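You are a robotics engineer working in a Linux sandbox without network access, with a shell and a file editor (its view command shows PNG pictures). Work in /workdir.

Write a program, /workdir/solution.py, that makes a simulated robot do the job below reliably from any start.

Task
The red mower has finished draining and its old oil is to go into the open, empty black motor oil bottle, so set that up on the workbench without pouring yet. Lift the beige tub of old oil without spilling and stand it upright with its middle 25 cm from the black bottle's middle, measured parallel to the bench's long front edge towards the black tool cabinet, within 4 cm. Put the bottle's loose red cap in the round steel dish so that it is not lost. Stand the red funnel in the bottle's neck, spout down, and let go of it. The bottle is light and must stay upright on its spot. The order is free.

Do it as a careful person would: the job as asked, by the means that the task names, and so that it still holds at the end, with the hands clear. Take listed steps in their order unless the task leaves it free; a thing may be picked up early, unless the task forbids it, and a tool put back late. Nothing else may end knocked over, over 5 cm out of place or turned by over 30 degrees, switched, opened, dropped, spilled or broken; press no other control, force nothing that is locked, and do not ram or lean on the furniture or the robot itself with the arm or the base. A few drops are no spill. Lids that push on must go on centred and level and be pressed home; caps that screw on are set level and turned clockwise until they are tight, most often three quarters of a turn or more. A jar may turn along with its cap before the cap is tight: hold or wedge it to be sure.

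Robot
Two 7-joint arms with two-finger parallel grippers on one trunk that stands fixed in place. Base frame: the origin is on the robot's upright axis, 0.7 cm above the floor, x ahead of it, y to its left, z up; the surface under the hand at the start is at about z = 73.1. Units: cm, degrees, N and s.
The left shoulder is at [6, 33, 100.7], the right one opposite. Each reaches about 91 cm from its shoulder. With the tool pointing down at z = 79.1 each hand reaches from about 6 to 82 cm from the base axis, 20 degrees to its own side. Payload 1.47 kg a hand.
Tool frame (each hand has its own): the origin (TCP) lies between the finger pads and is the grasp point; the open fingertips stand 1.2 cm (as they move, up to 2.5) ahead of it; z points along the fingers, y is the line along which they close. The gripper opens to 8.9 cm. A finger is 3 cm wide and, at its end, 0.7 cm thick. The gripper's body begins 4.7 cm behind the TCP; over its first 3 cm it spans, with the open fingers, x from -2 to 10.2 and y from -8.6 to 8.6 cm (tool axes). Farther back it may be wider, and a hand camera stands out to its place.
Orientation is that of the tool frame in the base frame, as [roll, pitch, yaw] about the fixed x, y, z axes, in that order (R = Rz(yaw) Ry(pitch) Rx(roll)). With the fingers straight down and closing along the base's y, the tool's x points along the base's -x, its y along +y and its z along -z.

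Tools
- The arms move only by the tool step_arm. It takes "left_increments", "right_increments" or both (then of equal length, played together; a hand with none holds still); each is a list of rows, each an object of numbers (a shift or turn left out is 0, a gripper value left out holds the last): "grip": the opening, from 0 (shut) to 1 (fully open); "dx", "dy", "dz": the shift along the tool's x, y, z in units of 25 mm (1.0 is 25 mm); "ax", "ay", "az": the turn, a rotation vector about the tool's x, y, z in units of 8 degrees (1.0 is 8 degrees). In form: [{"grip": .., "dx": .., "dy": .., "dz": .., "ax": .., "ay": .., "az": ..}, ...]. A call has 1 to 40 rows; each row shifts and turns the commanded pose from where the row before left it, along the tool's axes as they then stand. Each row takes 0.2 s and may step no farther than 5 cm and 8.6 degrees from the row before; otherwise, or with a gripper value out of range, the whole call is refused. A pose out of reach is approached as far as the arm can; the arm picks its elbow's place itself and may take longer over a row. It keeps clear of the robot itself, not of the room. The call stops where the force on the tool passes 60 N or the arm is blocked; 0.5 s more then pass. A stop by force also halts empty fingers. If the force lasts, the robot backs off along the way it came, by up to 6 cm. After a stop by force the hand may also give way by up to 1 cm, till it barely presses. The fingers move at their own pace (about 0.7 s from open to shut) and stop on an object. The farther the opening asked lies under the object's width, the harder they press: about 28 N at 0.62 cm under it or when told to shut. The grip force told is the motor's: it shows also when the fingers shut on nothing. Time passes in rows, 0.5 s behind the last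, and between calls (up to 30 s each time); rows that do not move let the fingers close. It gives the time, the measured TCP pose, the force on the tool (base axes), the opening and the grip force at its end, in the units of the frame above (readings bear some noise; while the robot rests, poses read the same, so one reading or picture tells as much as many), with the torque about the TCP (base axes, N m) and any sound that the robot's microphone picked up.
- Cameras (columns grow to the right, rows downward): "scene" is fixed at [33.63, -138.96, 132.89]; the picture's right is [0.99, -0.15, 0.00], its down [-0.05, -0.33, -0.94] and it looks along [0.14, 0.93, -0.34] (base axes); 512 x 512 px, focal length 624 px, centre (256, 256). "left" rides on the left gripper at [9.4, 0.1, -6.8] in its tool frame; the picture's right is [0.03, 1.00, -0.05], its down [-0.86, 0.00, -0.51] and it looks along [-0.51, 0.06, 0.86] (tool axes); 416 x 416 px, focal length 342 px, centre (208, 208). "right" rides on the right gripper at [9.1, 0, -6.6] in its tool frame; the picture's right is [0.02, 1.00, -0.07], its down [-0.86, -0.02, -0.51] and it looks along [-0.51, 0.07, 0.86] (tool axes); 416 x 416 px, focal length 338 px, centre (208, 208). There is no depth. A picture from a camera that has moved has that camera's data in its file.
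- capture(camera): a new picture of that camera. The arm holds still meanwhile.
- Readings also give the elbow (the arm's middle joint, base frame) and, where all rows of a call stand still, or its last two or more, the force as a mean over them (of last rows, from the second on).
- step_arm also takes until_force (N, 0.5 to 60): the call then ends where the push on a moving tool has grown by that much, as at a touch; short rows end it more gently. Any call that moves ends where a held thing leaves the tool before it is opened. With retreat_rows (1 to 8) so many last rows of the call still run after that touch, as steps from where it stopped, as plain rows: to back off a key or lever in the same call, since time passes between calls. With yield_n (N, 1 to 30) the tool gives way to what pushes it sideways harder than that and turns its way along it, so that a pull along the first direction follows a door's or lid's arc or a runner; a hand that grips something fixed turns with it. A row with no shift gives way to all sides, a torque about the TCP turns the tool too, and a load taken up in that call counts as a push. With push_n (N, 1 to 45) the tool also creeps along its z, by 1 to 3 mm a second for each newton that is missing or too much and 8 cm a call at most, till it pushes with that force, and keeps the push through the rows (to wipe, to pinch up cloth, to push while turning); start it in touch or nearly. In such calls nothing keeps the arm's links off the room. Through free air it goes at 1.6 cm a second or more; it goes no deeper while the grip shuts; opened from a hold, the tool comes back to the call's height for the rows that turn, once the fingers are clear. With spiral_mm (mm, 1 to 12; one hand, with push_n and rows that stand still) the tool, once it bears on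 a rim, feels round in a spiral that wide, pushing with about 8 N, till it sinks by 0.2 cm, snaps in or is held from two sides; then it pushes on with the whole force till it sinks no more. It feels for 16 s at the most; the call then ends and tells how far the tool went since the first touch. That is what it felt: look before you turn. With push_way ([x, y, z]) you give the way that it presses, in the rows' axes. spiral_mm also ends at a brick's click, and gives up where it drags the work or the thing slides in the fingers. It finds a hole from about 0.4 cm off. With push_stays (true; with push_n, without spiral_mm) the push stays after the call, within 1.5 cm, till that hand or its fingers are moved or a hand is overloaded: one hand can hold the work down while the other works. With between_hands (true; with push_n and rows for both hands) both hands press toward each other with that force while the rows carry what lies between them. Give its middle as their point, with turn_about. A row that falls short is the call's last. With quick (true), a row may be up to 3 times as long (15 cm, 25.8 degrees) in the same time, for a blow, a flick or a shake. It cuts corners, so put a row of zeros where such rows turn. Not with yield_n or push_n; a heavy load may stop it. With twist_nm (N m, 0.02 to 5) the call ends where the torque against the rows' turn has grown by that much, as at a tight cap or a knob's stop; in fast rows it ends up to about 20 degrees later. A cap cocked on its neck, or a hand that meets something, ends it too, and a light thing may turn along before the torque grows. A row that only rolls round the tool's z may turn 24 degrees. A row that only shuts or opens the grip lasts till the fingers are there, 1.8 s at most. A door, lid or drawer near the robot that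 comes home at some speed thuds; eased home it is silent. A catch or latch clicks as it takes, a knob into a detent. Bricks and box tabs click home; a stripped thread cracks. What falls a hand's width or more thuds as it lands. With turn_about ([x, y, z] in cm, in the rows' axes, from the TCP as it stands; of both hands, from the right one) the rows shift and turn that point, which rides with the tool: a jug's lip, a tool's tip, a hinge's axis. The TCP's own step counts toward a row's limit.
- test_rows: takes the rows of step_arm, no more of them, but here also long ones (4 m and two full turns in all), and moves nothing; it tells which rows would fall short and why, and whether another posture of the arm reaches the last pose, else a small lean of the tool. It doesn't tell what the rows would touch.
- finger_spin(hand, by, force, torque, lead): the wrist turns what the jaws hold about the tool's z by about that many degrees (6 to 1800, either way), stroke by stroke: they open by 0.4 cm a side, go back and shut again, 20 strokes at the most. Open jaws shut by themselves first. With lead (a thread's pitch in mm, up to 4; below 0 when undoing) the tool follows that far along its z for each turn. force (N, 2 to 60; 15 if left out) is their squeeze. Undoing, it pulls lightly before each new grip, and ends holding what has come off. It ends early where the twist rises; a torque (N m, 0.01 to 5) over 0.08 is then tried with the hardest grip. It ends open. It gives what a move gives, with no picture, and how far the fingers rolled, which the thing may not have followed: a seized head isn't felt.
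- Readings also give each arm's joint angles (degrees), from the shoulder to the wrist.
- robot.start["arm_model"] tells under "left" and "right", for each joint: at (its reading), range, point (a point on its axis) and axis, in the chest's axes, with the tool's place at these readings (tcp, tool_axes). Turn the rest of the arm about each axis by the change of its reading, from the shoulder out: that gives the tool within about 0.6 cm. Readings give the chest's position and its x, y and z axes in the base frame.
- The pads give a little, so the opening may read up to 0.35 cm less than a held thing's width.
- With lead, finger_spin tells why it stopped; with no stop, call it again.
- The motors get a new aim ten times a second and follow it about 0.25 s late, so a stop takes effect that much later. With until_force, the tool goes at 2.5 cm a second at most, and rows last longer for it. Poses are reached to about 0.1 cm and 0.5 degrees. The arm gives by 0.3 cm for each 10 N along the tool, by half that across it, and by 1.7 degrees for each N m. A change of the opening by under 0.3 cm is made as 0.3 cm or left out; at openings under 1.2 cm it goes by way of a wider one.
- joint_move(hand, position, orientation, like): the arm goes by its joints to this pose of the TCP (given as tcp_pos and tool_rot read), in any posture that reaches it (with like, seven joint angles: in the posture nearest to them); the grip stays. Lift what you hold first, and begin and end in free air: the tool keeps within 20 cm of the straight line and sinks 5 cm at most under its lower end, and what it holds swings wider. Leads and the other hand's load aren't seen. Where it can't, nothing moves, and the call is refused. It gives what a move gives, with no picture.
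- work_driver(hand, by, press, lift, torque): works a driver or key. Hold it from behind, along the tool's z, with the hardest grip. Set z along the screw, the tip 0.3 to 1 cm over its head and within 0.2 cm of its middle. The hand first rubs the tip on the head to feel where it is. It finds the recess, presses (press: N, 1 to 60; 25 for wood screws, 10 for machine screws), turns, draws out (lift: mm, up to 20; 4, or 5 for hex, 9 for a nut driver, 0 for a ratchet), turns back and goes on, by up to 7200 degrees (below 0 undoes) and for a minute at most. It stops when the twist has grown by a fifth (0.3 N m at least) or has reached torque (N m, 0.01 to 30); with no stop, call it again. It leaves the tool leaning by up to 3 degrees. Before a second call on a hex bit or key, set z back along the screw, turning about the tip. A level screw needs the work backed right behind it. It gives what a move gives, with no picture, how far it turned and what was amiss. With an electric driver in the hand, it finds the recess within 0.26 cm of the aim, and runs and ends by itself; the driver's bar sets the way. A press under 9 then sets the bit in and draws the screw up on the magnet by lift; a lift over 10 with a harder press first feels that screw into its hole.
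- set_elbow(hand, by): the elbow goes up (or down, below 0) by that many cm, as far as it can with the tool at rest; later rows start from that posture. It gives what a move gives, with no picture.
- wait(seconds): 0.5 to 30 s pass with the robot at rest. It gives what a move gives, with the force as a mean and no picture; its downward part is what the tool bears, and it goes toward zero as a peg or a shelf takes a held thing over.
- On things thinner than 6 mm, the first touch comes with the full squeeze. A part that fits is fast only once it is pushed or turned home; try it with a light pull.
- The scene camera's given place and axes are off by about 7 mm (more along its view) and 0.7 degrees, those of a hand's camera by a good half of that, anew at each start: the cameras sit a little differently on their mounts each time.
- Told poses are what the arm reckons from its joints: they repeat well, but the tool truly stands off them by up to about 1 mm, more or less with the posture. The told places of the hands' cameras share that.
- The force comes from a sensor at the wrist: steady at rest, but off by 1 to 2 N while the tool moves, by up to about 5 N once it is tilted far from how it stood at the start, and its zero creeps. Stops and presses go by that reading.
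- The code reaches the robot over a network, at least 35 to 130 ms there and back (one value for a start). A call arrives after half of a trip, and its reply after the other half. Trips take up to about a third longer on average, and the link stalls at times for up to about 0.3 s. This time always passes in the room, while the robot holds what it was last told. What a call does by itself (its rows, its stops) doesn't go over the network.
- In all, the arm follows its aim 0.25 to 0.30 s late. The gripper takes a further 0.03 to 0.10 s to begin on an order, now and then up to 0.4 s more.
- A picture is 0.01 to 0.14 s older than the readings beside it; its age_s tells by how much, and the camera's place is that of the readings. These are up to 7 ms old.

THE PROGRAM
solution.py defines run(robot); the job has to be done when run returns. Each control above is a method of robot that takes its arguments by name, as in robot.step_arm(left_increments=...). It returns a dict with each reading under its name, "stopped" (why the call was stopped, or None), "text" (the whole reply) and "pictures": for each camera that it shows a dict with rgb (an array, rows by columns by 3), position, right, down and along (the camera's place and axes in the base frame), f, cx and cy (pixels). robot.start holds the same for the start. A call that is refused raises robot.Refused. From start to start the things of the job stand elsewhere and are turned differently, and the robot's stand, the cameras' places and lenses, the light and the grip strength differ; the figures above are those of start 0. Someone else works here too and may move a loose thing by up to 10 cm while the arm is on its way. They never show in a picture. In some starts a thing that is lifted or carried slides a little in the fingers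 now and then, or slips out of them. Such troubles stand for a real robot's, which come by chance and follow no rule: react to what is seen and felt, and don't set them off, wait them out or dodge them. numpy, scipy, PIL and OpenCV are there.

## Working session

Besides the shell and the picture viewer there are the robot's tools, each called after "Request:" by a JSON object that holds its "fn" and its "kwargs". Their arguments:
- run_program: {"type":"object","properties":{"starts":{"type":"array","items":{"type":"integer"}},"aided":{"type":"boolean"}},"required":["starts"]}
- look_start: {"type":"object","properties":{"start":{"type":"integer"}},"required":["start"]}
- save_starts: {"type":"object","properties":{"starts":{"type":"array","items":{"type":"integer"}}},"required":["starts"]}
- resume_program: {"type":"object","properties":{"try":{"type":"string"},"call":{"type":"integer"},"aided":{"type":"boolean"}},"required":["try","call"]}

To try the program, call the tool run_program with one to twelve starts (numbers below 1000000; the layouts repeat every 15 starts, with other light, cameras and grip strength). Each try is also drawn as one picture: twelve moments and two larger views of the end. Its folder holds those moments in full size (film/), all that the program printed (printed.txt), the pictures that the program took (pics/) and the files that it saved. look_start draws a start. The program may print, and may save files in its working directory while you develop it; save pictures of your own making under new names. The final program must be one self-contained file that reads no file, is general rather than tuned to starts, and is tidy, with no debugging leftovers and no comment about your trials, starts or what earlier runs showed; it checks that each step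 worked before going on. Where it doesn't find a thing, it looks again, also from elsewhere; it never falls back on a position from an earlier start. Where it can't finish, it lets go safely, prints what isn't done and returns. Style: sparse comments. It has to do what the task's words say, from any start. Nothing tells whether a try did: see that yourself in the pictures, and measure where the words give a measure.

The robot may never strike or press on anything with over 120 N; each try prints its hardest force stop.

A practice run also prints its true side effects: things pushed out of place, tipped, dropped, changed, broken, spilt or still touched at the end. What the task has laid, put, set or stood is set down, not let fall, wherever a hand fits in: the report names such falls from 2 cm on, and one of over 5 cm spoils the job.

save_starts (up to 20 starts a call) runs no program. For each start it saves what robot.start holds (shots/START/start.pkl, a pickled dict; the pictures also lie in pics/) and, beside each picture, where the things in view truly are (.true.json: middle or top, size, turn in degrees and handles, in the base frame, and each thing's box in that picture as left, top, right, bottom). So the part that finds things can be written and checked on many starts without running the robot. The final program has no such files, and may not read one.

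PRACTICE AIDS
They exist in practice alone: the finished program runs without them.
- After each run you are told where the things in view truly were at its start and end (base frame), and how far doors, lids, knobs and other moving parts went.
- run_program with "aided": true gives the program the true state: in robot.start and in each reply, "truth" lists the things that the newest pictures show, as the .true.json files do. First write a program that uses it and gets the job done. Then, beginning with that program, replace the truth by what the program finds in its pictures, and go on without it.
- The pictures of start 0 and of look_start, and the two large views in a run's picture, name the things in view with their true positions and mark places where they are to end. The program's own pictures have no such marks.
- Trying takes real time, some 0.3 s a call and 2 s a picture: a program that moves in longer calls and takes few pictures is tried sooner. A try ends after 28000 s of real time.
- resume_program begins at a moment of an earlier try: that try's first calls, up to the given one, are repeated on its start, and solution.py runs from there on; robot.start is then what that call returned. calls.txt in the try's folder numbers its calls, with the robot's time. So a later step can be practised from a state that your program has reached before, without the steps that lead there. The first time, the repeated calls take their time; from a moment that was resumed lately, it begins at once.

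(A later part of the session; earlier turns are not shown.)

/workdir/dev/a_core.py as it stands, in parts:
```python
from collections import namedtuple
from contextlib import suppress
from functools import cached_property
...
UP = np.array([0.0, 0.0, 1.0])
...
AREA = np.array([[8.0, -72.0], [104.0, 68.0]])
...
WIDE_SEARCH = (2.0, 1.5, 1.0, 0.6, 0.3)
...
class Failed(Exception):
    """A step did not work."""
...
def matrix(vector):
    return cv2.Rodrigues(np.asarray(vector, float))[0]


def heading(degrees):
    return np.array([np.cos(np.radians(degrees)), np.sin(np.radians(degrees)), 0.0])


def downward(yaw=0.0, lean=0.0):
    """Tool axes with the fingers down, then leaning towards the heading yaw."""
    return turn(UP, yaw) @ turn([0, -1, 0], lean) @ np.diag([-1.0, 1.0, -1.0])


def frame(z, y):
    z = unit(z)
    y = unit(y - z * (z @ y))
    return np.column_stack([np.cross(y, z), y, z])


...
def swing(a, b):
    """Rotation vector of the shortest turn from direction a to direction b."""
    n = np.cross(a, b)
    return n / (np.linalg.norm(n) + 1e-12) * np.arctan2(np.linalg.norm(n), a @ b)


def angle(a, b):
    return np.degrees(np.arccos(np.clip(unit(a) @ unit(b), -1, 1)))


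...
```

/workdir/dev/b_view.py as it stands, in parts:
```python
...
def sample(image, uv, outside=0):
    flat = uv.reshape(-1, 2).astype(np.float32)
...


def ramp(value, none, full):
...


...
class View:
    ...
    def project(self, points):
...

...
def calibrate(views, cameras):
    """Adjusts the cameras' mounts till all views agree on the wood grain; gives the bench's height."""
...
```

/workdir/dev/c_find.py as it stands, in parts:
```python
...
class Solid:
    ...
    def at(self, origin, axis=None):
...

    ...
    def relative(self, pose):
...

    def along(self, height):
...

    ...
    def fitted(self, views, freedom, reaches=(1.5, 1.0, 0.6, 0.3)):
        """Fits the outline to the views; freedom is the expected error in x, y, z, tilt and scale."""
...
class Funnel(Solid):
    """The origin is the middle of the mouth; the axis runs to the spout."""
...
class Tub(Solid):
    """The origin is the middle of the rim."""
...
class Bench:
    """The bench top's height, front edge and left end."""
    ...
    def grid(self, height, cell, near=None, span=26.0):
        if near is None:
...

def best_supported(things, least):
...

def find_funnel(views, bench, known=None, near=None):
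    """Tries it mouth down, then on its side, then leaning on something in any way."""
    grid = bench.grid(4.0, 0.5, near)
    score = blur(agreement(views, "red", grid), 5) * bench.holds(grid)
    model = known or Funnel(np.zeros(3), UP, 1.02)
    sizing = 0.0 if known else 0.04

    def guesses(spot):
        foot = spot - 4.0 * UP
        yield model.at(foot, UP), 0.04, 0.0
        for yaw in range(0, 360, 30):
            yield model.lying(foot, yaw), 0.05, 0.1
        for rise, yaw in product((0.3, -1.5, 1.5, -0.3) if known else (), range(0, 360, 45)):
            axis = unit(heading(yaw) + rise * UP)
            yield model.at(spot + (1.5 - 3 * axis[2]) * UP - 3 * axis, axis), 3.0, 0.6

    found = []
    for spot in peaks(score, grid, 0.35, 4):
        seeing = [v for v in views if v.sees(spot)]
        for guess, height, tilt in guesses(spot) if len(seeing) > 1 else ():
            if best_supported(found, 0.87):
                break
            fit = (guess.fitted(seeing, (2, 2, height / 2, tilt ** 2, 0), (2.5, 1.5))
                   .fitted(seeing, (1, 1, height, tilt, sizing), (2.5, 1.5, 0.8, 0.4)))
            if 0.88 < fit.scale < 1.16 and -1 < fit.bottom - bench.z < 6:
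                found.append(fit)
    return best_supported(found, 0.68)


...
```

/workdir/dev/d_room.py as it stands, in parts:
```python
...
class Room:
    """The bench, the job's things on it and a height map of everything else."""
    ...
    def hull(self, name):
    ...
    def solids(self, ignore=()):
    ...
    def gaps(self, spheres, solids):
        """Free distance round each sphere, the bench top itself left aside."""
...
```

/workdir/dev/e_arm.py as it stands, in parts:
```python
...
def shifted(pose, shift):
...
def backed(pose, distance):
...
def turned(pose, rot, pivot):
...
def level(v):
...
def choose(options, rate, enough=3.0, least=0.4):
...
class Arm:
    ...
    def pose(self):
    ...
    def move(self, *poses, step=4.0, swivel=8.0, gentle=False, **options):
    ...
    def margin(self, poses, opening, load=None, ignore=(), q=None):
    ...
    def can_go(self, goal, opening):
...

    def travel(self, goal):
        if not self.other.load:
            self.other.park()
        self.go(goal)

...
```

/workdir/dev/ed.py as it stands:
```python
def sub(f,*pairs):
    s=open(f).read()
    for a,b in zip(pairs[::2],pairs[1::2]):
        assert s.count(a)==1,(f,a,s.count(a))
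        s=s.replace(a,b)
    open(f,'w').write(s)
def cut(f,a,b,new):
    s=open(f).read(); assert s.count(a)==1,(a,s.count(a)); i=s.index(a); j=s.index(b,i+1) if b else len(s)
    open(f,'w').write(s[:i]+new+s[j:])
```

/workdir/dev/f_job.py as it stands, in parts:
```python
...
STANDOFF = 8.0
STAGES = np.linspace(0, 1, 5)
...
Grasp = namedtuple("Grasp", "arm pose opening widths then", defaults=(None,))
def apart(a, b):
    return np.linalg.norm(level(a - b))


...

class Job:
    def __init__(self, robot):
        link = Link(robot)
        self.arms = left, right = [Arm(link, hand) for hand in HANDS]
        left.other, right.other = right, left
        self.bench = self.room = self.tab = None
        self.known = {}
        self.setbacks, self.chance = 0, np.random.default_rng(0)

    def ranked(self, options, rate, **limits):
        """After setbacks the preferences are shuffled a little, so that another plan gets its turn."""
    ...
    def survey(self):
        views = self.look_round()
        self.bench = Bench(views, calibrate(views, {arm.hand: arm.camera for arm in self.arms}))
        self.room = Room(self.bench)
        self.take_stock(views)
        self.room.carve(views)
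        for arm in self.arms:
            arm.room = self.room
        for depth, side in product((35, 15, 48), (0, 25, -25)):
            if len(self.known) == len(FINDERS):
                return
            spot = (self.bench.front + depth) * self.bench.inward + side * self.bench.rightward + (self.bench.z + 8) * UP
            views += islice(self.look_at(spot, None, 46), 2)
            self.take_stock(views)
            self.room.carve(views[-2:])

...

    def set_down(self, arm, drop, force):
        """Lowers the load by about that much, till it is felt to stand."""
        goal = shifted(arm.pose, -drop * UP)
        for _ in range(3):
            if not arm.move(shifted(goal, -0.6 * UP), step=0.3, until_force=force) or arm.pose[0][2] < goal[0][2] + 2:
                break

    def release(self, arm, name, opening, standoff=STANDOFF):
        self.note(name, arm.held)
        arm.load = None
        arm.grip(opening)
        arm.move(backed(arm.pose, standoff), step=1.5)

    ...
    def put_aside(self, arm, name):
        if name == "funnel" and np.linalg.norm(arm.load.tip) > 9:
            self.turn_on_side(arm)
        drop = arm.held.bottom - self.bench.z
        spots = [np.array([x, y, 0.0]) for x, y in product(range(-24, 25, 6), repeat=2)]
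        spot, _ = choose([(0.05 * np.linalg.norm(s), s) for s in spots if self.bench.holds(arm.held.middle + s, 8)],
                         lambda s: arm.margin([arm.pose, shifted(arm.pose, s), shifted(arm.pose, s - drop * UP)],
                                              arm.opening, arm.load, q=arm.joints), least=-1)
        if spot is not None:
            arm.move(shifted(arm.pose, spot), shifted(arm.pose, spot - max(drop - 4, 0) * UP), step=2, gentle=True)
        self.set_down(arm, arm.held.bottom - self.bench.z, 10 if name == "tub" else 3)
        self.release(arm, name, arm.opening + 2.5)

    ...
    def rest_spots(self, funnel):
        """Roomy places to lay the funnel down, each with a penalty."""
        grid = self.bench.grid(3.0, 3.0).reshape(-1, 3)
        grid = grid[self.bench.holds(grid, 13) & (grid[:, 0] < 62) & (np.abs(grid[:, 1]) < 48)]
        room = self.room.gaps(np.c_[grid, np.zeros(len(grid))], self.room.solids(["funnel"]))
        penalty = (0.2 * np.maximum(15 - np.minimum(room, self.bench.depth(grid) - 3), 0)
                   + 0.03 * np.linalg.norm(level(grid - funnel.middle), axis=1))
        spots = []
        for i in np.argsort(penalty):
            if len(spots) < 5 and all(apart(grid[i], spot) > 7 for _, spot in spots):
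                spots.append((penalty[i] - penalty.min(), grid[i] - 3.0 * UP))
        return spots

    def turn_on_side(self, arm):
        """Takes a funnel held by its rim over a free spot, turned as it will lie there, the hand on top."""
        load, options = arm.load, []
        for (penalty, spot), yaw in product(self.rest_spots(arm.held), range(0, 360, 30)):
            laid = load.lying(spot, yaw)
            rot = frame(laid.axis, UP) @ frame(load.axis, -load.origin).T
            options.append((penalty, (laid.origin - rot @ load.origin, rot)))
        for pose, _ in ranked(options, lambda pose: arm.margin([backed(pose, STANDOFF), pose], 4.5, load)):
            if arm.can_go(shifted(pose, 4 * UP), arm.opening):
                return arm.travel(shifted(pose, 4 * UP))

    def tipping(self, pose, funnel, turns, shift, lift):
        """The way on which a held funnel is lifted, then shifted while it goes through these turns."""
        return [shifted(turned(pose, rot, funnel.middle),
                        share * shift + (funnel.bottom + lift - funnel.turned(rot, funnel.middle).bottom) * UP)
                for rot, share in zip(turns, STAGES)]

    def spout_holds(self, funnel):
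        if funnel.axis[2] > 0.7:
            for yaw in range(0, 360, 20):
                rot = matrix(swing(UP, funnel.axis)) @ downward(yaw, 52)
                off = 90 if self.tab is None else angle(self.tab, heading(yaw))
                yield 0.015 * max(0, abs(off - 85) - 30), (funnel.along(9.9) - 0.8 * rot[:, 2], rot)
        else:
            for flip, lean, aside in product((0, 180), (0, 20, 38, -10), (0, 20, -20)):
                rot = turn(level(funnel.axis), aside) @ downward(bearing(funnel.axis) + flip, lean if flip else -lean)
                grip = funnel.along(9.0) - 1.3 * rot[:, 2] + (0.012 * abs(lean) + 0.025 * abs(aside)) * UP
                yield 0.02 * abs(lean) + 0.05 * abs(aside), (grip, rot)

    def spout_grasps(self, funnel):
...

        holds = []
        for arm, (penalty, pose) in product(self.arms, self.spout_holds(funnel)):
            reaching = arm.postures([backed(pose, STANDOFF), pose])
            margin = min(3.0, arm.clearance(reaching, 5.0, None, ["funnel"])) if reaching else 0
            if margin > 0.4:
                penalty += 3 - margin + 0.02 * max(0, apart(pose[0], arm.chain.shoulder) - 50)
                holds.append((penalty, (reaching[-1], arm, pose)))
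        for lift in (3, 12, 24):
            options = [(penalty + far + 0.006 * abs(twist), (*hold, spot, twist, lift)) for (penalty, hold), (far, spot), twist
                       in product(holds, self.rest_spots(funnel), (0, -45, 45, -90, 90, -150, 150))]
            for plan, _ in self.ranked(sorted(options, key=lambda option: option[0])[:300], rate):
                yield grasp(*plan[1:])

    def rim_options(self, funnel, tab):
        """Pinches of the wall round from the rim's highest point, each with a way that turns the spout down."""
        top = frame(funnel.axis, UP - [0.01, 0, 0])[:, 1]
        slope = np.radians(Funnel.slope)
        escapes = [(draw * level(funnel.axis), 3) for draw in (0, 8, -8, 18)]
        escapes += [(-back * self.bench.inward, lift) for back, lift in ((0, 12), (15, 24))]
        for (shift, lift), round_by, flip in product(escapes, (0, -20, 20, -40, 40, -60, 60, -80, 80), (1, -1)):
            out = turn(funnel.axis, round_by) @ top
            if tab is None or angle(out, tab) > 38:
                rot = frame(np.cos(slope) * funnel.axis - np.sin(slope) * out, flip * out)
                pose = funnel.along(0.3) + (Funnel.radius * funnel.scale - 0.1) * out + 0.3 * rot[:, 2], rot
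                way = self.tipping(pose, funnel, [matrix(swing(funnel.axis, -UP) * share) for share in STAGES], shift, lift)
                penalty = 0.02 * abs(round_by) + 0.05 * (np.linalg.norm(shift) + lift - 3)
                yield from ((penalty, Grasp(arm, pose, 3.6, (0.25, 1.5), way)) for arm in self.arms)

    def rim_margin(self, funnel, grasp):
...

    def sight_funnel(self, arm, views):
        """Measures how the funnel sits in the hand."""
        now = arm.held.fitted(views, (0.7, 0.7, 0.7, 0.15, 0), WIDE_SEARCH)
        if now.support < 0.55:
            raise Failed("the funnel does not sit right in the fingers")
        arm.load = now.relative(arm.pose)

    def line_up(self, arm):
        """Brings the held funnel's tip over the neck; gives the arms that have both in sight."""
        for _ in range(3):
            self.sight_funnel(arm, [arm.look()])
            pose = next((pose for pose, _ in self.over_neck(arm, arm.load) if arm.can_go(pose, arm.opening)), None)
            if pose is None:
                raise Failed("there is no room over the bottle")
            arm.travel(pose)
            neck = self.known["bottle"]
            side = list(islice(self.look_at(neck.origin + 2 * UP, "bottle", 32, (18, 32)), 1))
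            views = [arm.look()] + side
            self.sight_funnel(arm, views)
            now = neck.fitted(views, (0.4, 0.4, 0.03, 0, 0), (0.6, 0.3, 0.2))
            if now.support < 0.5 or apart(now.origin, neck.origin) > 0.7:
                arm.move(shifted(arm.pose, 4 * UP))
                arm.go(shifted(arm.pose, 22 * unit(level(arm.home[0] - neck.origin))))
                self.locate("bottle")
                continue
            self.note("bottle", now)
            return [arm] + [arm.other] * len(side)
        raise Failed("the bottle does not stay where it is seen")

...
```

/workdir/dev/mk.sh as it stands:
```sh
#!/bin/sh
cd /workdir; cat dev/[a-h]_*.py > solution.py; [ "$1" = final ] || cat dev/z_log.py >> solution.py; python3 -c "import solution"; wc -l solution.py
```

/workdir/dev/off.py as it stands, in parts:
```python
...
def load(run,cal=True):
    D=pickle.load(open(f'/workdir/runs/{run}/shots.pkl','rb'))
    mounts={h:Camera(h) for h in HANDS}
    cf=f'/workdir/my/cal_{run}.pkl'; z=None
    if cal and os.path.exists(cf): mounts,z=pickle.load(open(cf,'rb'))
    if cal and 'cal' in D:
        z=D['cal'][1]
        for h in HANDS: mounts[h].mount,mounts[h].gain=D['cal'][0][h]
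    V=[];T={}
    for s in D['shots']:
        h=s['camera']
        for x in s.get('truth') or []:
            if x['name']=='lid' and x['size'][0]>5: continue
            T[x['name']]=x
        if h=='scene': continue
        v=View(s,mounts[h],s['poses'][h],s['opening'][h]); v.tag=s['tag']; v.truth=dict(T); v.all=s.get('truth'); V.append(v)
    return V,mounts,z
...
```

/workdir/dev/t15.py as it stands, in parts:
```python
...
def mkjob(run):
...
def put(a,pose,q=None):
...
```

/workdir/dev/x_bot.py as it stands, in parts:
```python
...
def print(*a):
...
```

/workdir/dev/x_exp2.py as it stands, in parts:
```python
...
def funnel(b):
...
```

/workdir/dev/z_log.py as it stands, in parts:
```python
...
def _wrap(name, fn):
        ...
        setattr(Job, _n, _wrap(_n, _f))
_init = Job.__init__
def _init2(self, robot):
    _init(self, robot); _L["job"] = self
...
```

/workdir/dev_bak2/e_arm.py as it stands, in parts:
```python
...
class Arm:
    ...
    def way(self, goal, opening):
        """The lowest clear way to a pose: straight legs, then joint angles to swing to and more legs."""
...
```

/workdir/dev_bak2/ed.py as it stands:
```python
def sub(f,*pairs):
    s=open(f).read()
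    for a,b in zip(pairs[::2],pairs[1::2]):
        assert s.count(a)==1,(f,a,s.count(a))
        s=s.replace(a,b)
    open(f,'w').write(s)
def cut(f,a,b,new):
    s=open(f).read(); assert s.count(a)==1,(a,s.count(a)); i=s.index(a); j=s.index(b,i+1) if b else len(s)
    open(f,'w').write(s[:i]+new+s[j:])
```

View /workdir/my/a.png

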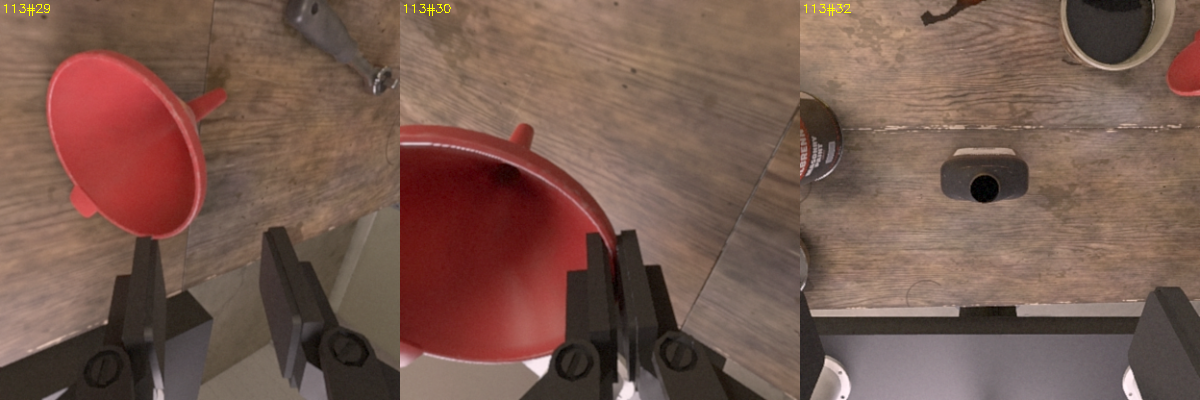

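```bash
cd /workdir/dev; cat > /tmp/e.py <<'E'
from ed import *
cut('f_job.py',"    def sight_funnel(","    def line_up(",'''    def sight_funnel(self, arm, views):
        """Measures how the funnel sits in the hand; raises unless it is still held well."""
        funnel, (pos, rot) = arm.held, arm.pose
        now = funnel.fitted(views, (0.7, 0.7, 0.7, 0.15, 0), WIDE_SEARCH)
        if now.support < 0.55:
            tilted = [funnel.turned(matrix(swing(funnel.axis, rot[:, 2]) * share), pos) for share in STAGES]
            now = best_supported([f.at(f.origin + 1.8 * rot[:, 2]).fitted(views, (1, 1, 1, 0.3, 0), WIDE_SEARCH)
                                  for f in tilted], 0.55)
        if now:
            arm.load = now.relative(arm.pose)
        if not now or angle(now.axis, rot[:, 2]) < 12:
            raise Failed("the funnel does not sit right in the fingers")

''')
sub('f_job.py',"max(drop - 4, 0)","max(drop - 6, 0)","arm.can_go(shifted(pose, 4 * UP), arm.opening)","arm.can_go(shifted(pose, 6 * UP), arm.opening)","arm.travel(shifted(pose, 4 * UP))","arm.travel(shifted(pose, 6 * UP))")
E
PYTHONPATH=. python3 /tmp/e.py; python3 - <<'E'
from t15 import *
J,S=mkjob('021_start113'); V,m,z=load('021_start113'); a=J.arms[1]; v=V[30]; put(a,v.pose)
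a.load=J.known['funnel'].at([43.05,-32.28,89.84],[0.01,0.01,-1]).relative(v.pose)
try: J.sight_funnel(a,[v])
except Failed as e: print(e)
h=a.held; print(h.origin,h.axis,h.along(6.07),angle(h.axis,UP),angle(h.axis,v.pose[1][:,2]), h.fitted([v],(.1,.1,.1,.01,0)).support)
E
```

```text
the funnel does not sit right in the fingers
[ 43.02 -32.41  90.95] [-0.1   0.53 -0.84] [ 42.43 -29.15  85.78] 147.32600818398984 3.676684462056634 0.9655172413793104
```

```bash
cd /workdir/dev; sh mk.sh final; awk 'length>120 {print FILENAME":"FNR": "$0}' [a-h]_*.py; python3 -m pyflakes ../solution.py 2>&1 | head; python3 - <<'E'
import ast,re
s=open('/workdir/solution.py').read(); t=ast.parse(s)
names=set()
for n in ast.walk(t):
    if isinstance(n,(ast.FunctionDef,ast.ClassDef)): names.add(n.name)
    if isinstance(n,ast.Name) and isinstance(n.ctx,ast.Store): names.add(n.id)
    if isinstance(n,ast.Attribute) and isinstance(n.ctx,ast.Store): names.add(n.attr)
print([n for n in names if len(re.findall(r'\b'+n+r'\b',s))<2])
for f in ast.walk(t):
    if isinstance(f,ast.FunctionDef):
        used={n.id for n in ast.walk(f) if isinstance(n,ast.Name) and isinstance(n.ctx,ast.Load)}
        st={n.id for n in ast.walk(f) if isinstance(n,ast.Name) and isinstance(n.ctx,ast.Store)}|{a.arg for a in f.args.args}
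        if st-used-{'_'}: print(f.name,st-used-{'_'})
E
grep -n "floor" [a-h]_*.py | cut -c1-140; grep -n "self.pose\b" b_view.py; grep -n "\.pose" c_find.py d_room.py
```

```text
1695 solution.py
b_view.py:94:         return ramp(blue, 0.16, 0.26) * ramp(green, 0.1, 0.16) * ramp(green, 0.42, 0.35) * ramp(blue - green, 0.34, 0.27)
b_view.py:134:         return cv2.erode(((self.wood > 0.5) & (self.shade > 0.55) & (self.shade < 1.6)).astype(np.float32), None, iterations=2)
d_room.py:51:             cv2.fillConvexPoly(self.footprints, cv2.convexHull(np.round(hull[:, 1::-1] - AREA[0, ::-1]).astype(np.int32)), 1)
d_room.py:57:             self.votes += sample(np.dstack([telling * view.bare, telling * view.foreign, telling]), view.project(self.voxels)) > 0.5
e_arm.py:212:                 options.append((0.04 * detour + 0.6 * (lift - lifts[0]), [shifted(start, s + lift * UP) for s in stops]))
e_arm.py:214:         enough = min(3.0, self.margin([start], 4.0, load, ignore, q), self.room.gaps(arrived, self.room.solids(ignore)).min())
f_job.py:84:             spot = (self.bench.front + depth) * self.bench.inward + side * self.bench.rightward + (self.bench.z + 8) * UP
f_job.py:232:         red = band_mean(agreement(views, "red", grid), 0, 1.0, 0.4) * (np.linalg.norm(level(grid - dish.origin), axis=-1) < 5)
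f_job.py:293:             return Grasp(arm, pose, 5.0, (0.9, 2.6), way + [shifted(way[-1], (self.bench.z + 3 - funnel.bottom - lift) * UP)])
f_job.py:307:                 margin = min(margin, choose(islice(self.rim_options(laid, None), 4), lambda g: self.rim_margin(laid, g))[1])
f_job.py:318:             options = [(penalty + far + 0.006 * abs(twist), (*hold, spot, twist, lift)) for (penalty, hold), (far, spot), twist
f_job.py:334:                 way = self.tipping(pose, funnel, [matrix(swing(funnel.axis, -UP) * share) for share in STAGES], shift, lift)
f_job.py:368:             return arm.margin([shifted(pose, 3 * UP), seated, backed(seated, STANDOFF)], 3.0, ignore=["funnel", "bottle"])
f_job.py:487:         options = [(0.0, goal)] + [(0.4 * far, goal + far * heading(yaw)) for far in (1.2, 2.4) for yaw in range(0, 360, 45)]
f_job.py:495:             pose = backed((tub.origin + Tub.wall * tub.scale * heading(side), downward(side + flip, lean)), 0.025 * abs(lean) - 1.1)
python3.13: No module named pyflakes
['run']
set_down {'self'}
tipping {'self'}
sight_funnel {'self'}
c_find.py:194:    radius, height, floor = 7.2, 4.1, 1.4
c_find.py:335:def find_cap(views, bench, known=None, near=None, floor=0.0):
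c_find.py:336:    grid = bench.grid(floor + 1.4, 0.4, near)
f_job.py:188:        to_dish = level(self.known["dish"].origin - grip) + Dish.floor * UP
f_job.py:221:                self.set_down(arm, arm.held.bottom - self.bench.z - Dish.floor * dish.scale, 3)
f_job.py:231:        grid = self.bench.grid(Dish.floor + 1.5, 0.4, dish.origin, 8)
34:        self.camera, self.hand, self.pose = camera, camera.hand, pose
```

```bash
cd /workdir/dev; cat > /tmp/e.py <<'E'
from ed import *
sub('a_core.py',"from collections import namedtuple\n",'''"""Sets the bench up for decanting old oil: cap into the dish, funnel into the bottle, tub beside the bottle.

The hand cameras find the bench and the things on it. Lengths are in cm and angles in degrees;
a pose is a (position, rotation matrix) pair in the base frame.
"""

from collections import namedtuple
''')
sub('b_view.py',"        return ramp(blue, 0.16, 0.26) * ramp(green, 0.1, 0.16) * ramp(green, 0.42, 0.35) * ramp(blue - green, 0.34, 0.27)",
"        warm = ramp(blue, 0.16, 0.26) * ramp(green, 0.1, 0.16)\n        return warm * ramp(green, 0.42, 0.35) * ramp(blue - green, 0.34, 0.27)",
"        return cv2.erode(((self.wood > 0.5) & (self.shade > 0.55) & (self.shade < 1.6)).astype(np.float32), None, iterations=2)",
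"        plain = (self.wood > 0.5) & (self.shade > 0.55) & (self.shade < 1.6)\n        return cv2.erode(plain.astype(np.float32), None, iterations=2)",
"self.camera, self.hand, self.pose = camera, camera.hand, pose","self.camera, self.hand = camera, camera.hand")
sub('off.py',"v.tag=s['tag'];","v.tag=s['tag']; v.pose=s['poses'][h];")
sub('c_find.py',", near=None, floor=0.0):",", near=None):","bench.grid(floor + 1.4,","bench.grid(1.4,")
sub('d_room.py',"            cv2.fillConvexPoly(self.footprints, cv2.convexHull(np.round(hull[:, 1::-1] - AREA[0, ::-1]).astype(np.int32)), 1)",
"            cells = np.round(hull[:, 1::-1] - AREA[0, ::-1]).astype(np.int32)\n            cv2.fillConvexPoly(self.footprints, cv2.convexHull(cells), 1)",
"            self.votes += sample(np.dstack([telling * view.bare, telling * view.foreign, telling]), view.project(self.voxels)) > 0.5",
"            ballots = np.dstack([telling * view.bare, telling * view.foreign, telling])\n            self.votes += sample(ballots, view.project(self.voxels)) > 0.5")
sub('e_arm.py',"                options.append((0.04 * detour + 0.6 * (lift - lifts[0]), [shifted(start, s + lift * UP) for s in stops]))",
"                legs = [shifted(start, stop + lift * UP) for stop in stops]\n                options.append((0.04 * detour + 0.6 * (lift - lifts[0]), legs))",
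"        enough = min(3.0, self.margin([start], 4.0, load, ignore, q), self.room.gaps(arrived, self.room.solids(ignore)).min())",
"        enough = min(3.0, self.margin([start], 4.0, load, ignore, q),\n                     self.room.gaps(arrived, self.room.solids(ignore)).min())",
"    def travel(self, goal):",'''    def set_down(self, drop, force):
        """Lowers the load by about that much, till it is felt to stand."""
        goal = shifted(self.pose, -drop * UP)
        for _ in range(3):
            touched = self.move(shifted(goal, -0.6 * UP), step=0.3, until_force=force)
            if not touched or self.pose[0][2] < goal[0][2] + 2:
                break

    def travel(self, goal):''')
cut('f_job.py',"    def set_down(","    def release(","")
cut('f_job.py',"    def tipping(","    def spout_holds(","")
s=open('f_job.py').read(); a=s.index("    def sight_funnel("); b=s.index("    def line_up(")
sight=''.join(l[4:] if l.strip() else l for l in s[a:b].splitlines(True)).replace("(self, arm","(arm")
s=s[:a]+s[b:]
s=s.replace("self.set_down(arm, ","arm.set_down(").replace("self.tipping(","tipping(").replace("self.sight_funnel(","sight_funnel(")
s=s.replace("class Job:\n",'''def tipping(pose, funnel, turns, shift, lift):
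    """The way on which a held funnel is lifted, then shifted while it goes through these turns."""
    return [shifted(turned(pose, rot, funnel.middle),
                    share * shift + (funnel.bottom + lift - funnel.turned(rot, funnel.middle).bottom) * UP)
            for rot, share in zip(turns, STAGES)]


'''+sight+"\nclass Job:\n")
open('f_job.py','w').write(s)
sub('f_job.py',"    return np.linalg.norm(level(a - b))","    return np.linalg.norm(level(a - b), axis=-1)",
"(np.linalg.norm(level(grid - dish.origin), axis=-1) < 5)","(apart(grid, dish.origin) < 5)",
"np.linalg.norm(level(grid - funnel.middle), axis=1))","apart(grid, funnel.middle))",
"        self.bench = Bench(views, calibrate(views, {arm.hand: arm.camera for arm in self.arms}))\n        self.room = Room(self.bench)","        self.bench = bench = Bench(views, calibrate(views, {arm.hand: arm.camera for arm in self.arms}))\n        self.room = Room(bench)",
"(self.bench.front + depth) * self.bench.inward + side * self.bench.rightward + (self.bench.z + 8) * UP","(bench.front + depth) * bench.inward + side * bench.rightward + (bench.z + 8) * UP",
"            return Grasp(arm, pose, 5.0, (0.9, 2.6), way + [shifted(way[-1], (self.bench.z + 3 - funnel.bottom - lift) * UP)])",
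"            way.append(shifted(way[-1], (self.bench.z + 3 - funnel.bottom - lift) * UP))\n            return Grasp(arm, pose, 5.0, (0.9, 2.6), way)",
"                margin = min(margin, choose(islice(self.rim_options(laid, None), 4), lambda g: self.rim_margin(laid, g))[1])",
"                pinches = islice(self.rim_options(laid, None), 4)\n                margin = min(margin, choose(pinches, lambda pinch: self.rim_margin(laid, pinch))[1])",
'''        for lift in (3, 12, 24):
            options = [(penalty + far + 0.006 * abs(twist), (*hold, spot, twist, lift)) for (penalty, hold), (far, spot), twist
                       in product(holds, self.rest_spots(funnel), (0, -45, 45, -90, 90, -150, 150))]''',
'''        plans = list(product(holds, self.rest_spots(funnel), (0, -45, 45, -90, 90, -150, 150)))
        for lift in (3, 12, 24):
            options = [(penalty + far + 0.006 * abs(twist), (*hold, spot, twist, lift))
                       for (penalty, hold), (far, spot), twist in plans]''',
"                way = tipping(pose, funnel, [matrix(swing(funnel.axis, -UP) * share) for share in STAGES], shift, lift)","                way = tipping(pose, funnel, turns, shift, lift)",
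"        slope = np.radians(Funnel.slope)\n","        slope = np.radians(Funnel.slope)\n        turns = [matrix(swing(funnel.axis, -UP) * share) for share in STAGES]\n",
'''            return arm.margin([shifted(pose, 3 * UP), seated, backed(seated, STANDOFF)], 3.0, ignore=["funnel", "bottle"])''',
'''            legs = shifted(pose, 3 * UP), seated, backed(seated, STANDOFF)\n            return arm.margin(legs, 3.0, ignore=["funnel", "bottle"])''',
"        options = [(0.0, goal)] + [(0.4 * far, goal + far * heading(yaw)) for far in (1.2, 2.4) for yaw in range(0, 360, 45)]",
"        options = [(0.0, goal)]\n        options += [(0.4 * far, goal + far * heading(yaw)) for far in (1.2, 2.4) for yaw in range(0, 360, 45)]",
"            pose = backed((tub.origin + Tub.wall * tub.scale * heading(side), downward(side + flip, lean)), 0.025 * abs(lean) - 1.1)",
"            rim = tub.origin + Tub.wall * tub.scale * heading(side)\n            pose = backed((rim, downward(side + flip, lean)), 0.025 * abs(lean) - 1.1)")
sub('z_log.py',"_init = Job.__init__\n","_sf = _wrap('sight_funnel', lambda s, *a, f=sight_funnel: f(*a))\ndef sight_funnel(*a): return _sf(None, *a)\n_init = Job.__init__\n")
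E
PYTHONPATH=. python3 /tmp/e.py; sh mk.sh; awk 'length>120 {print FILENAME":"FNR": "$0}' [a-h]_*.py; OMP_NUM_THREADS=1 python3 t15.py 0 3 | cut -c1-220
```

```text
1792 solution.py
0 | l yaw-80 lean0 0.1s h6 | r yaw-119 lean52 1.4s to [12 10] hd -120 | r yaw149 lean31 0.4s neck m5.0 0.1s | r yaw109 lean0 0.2s legs1 h3.5 m4.2
3 | l yaw-120 lean0 0.2s h6 | r yaw100 lean52 0.8s to [ -5 -10] hd 99 | r yaw-169 lean31 0.3s neck m5.0 0.2s | r yaw-50 lean0 0.3s legs1 h3.5 m2.0
```

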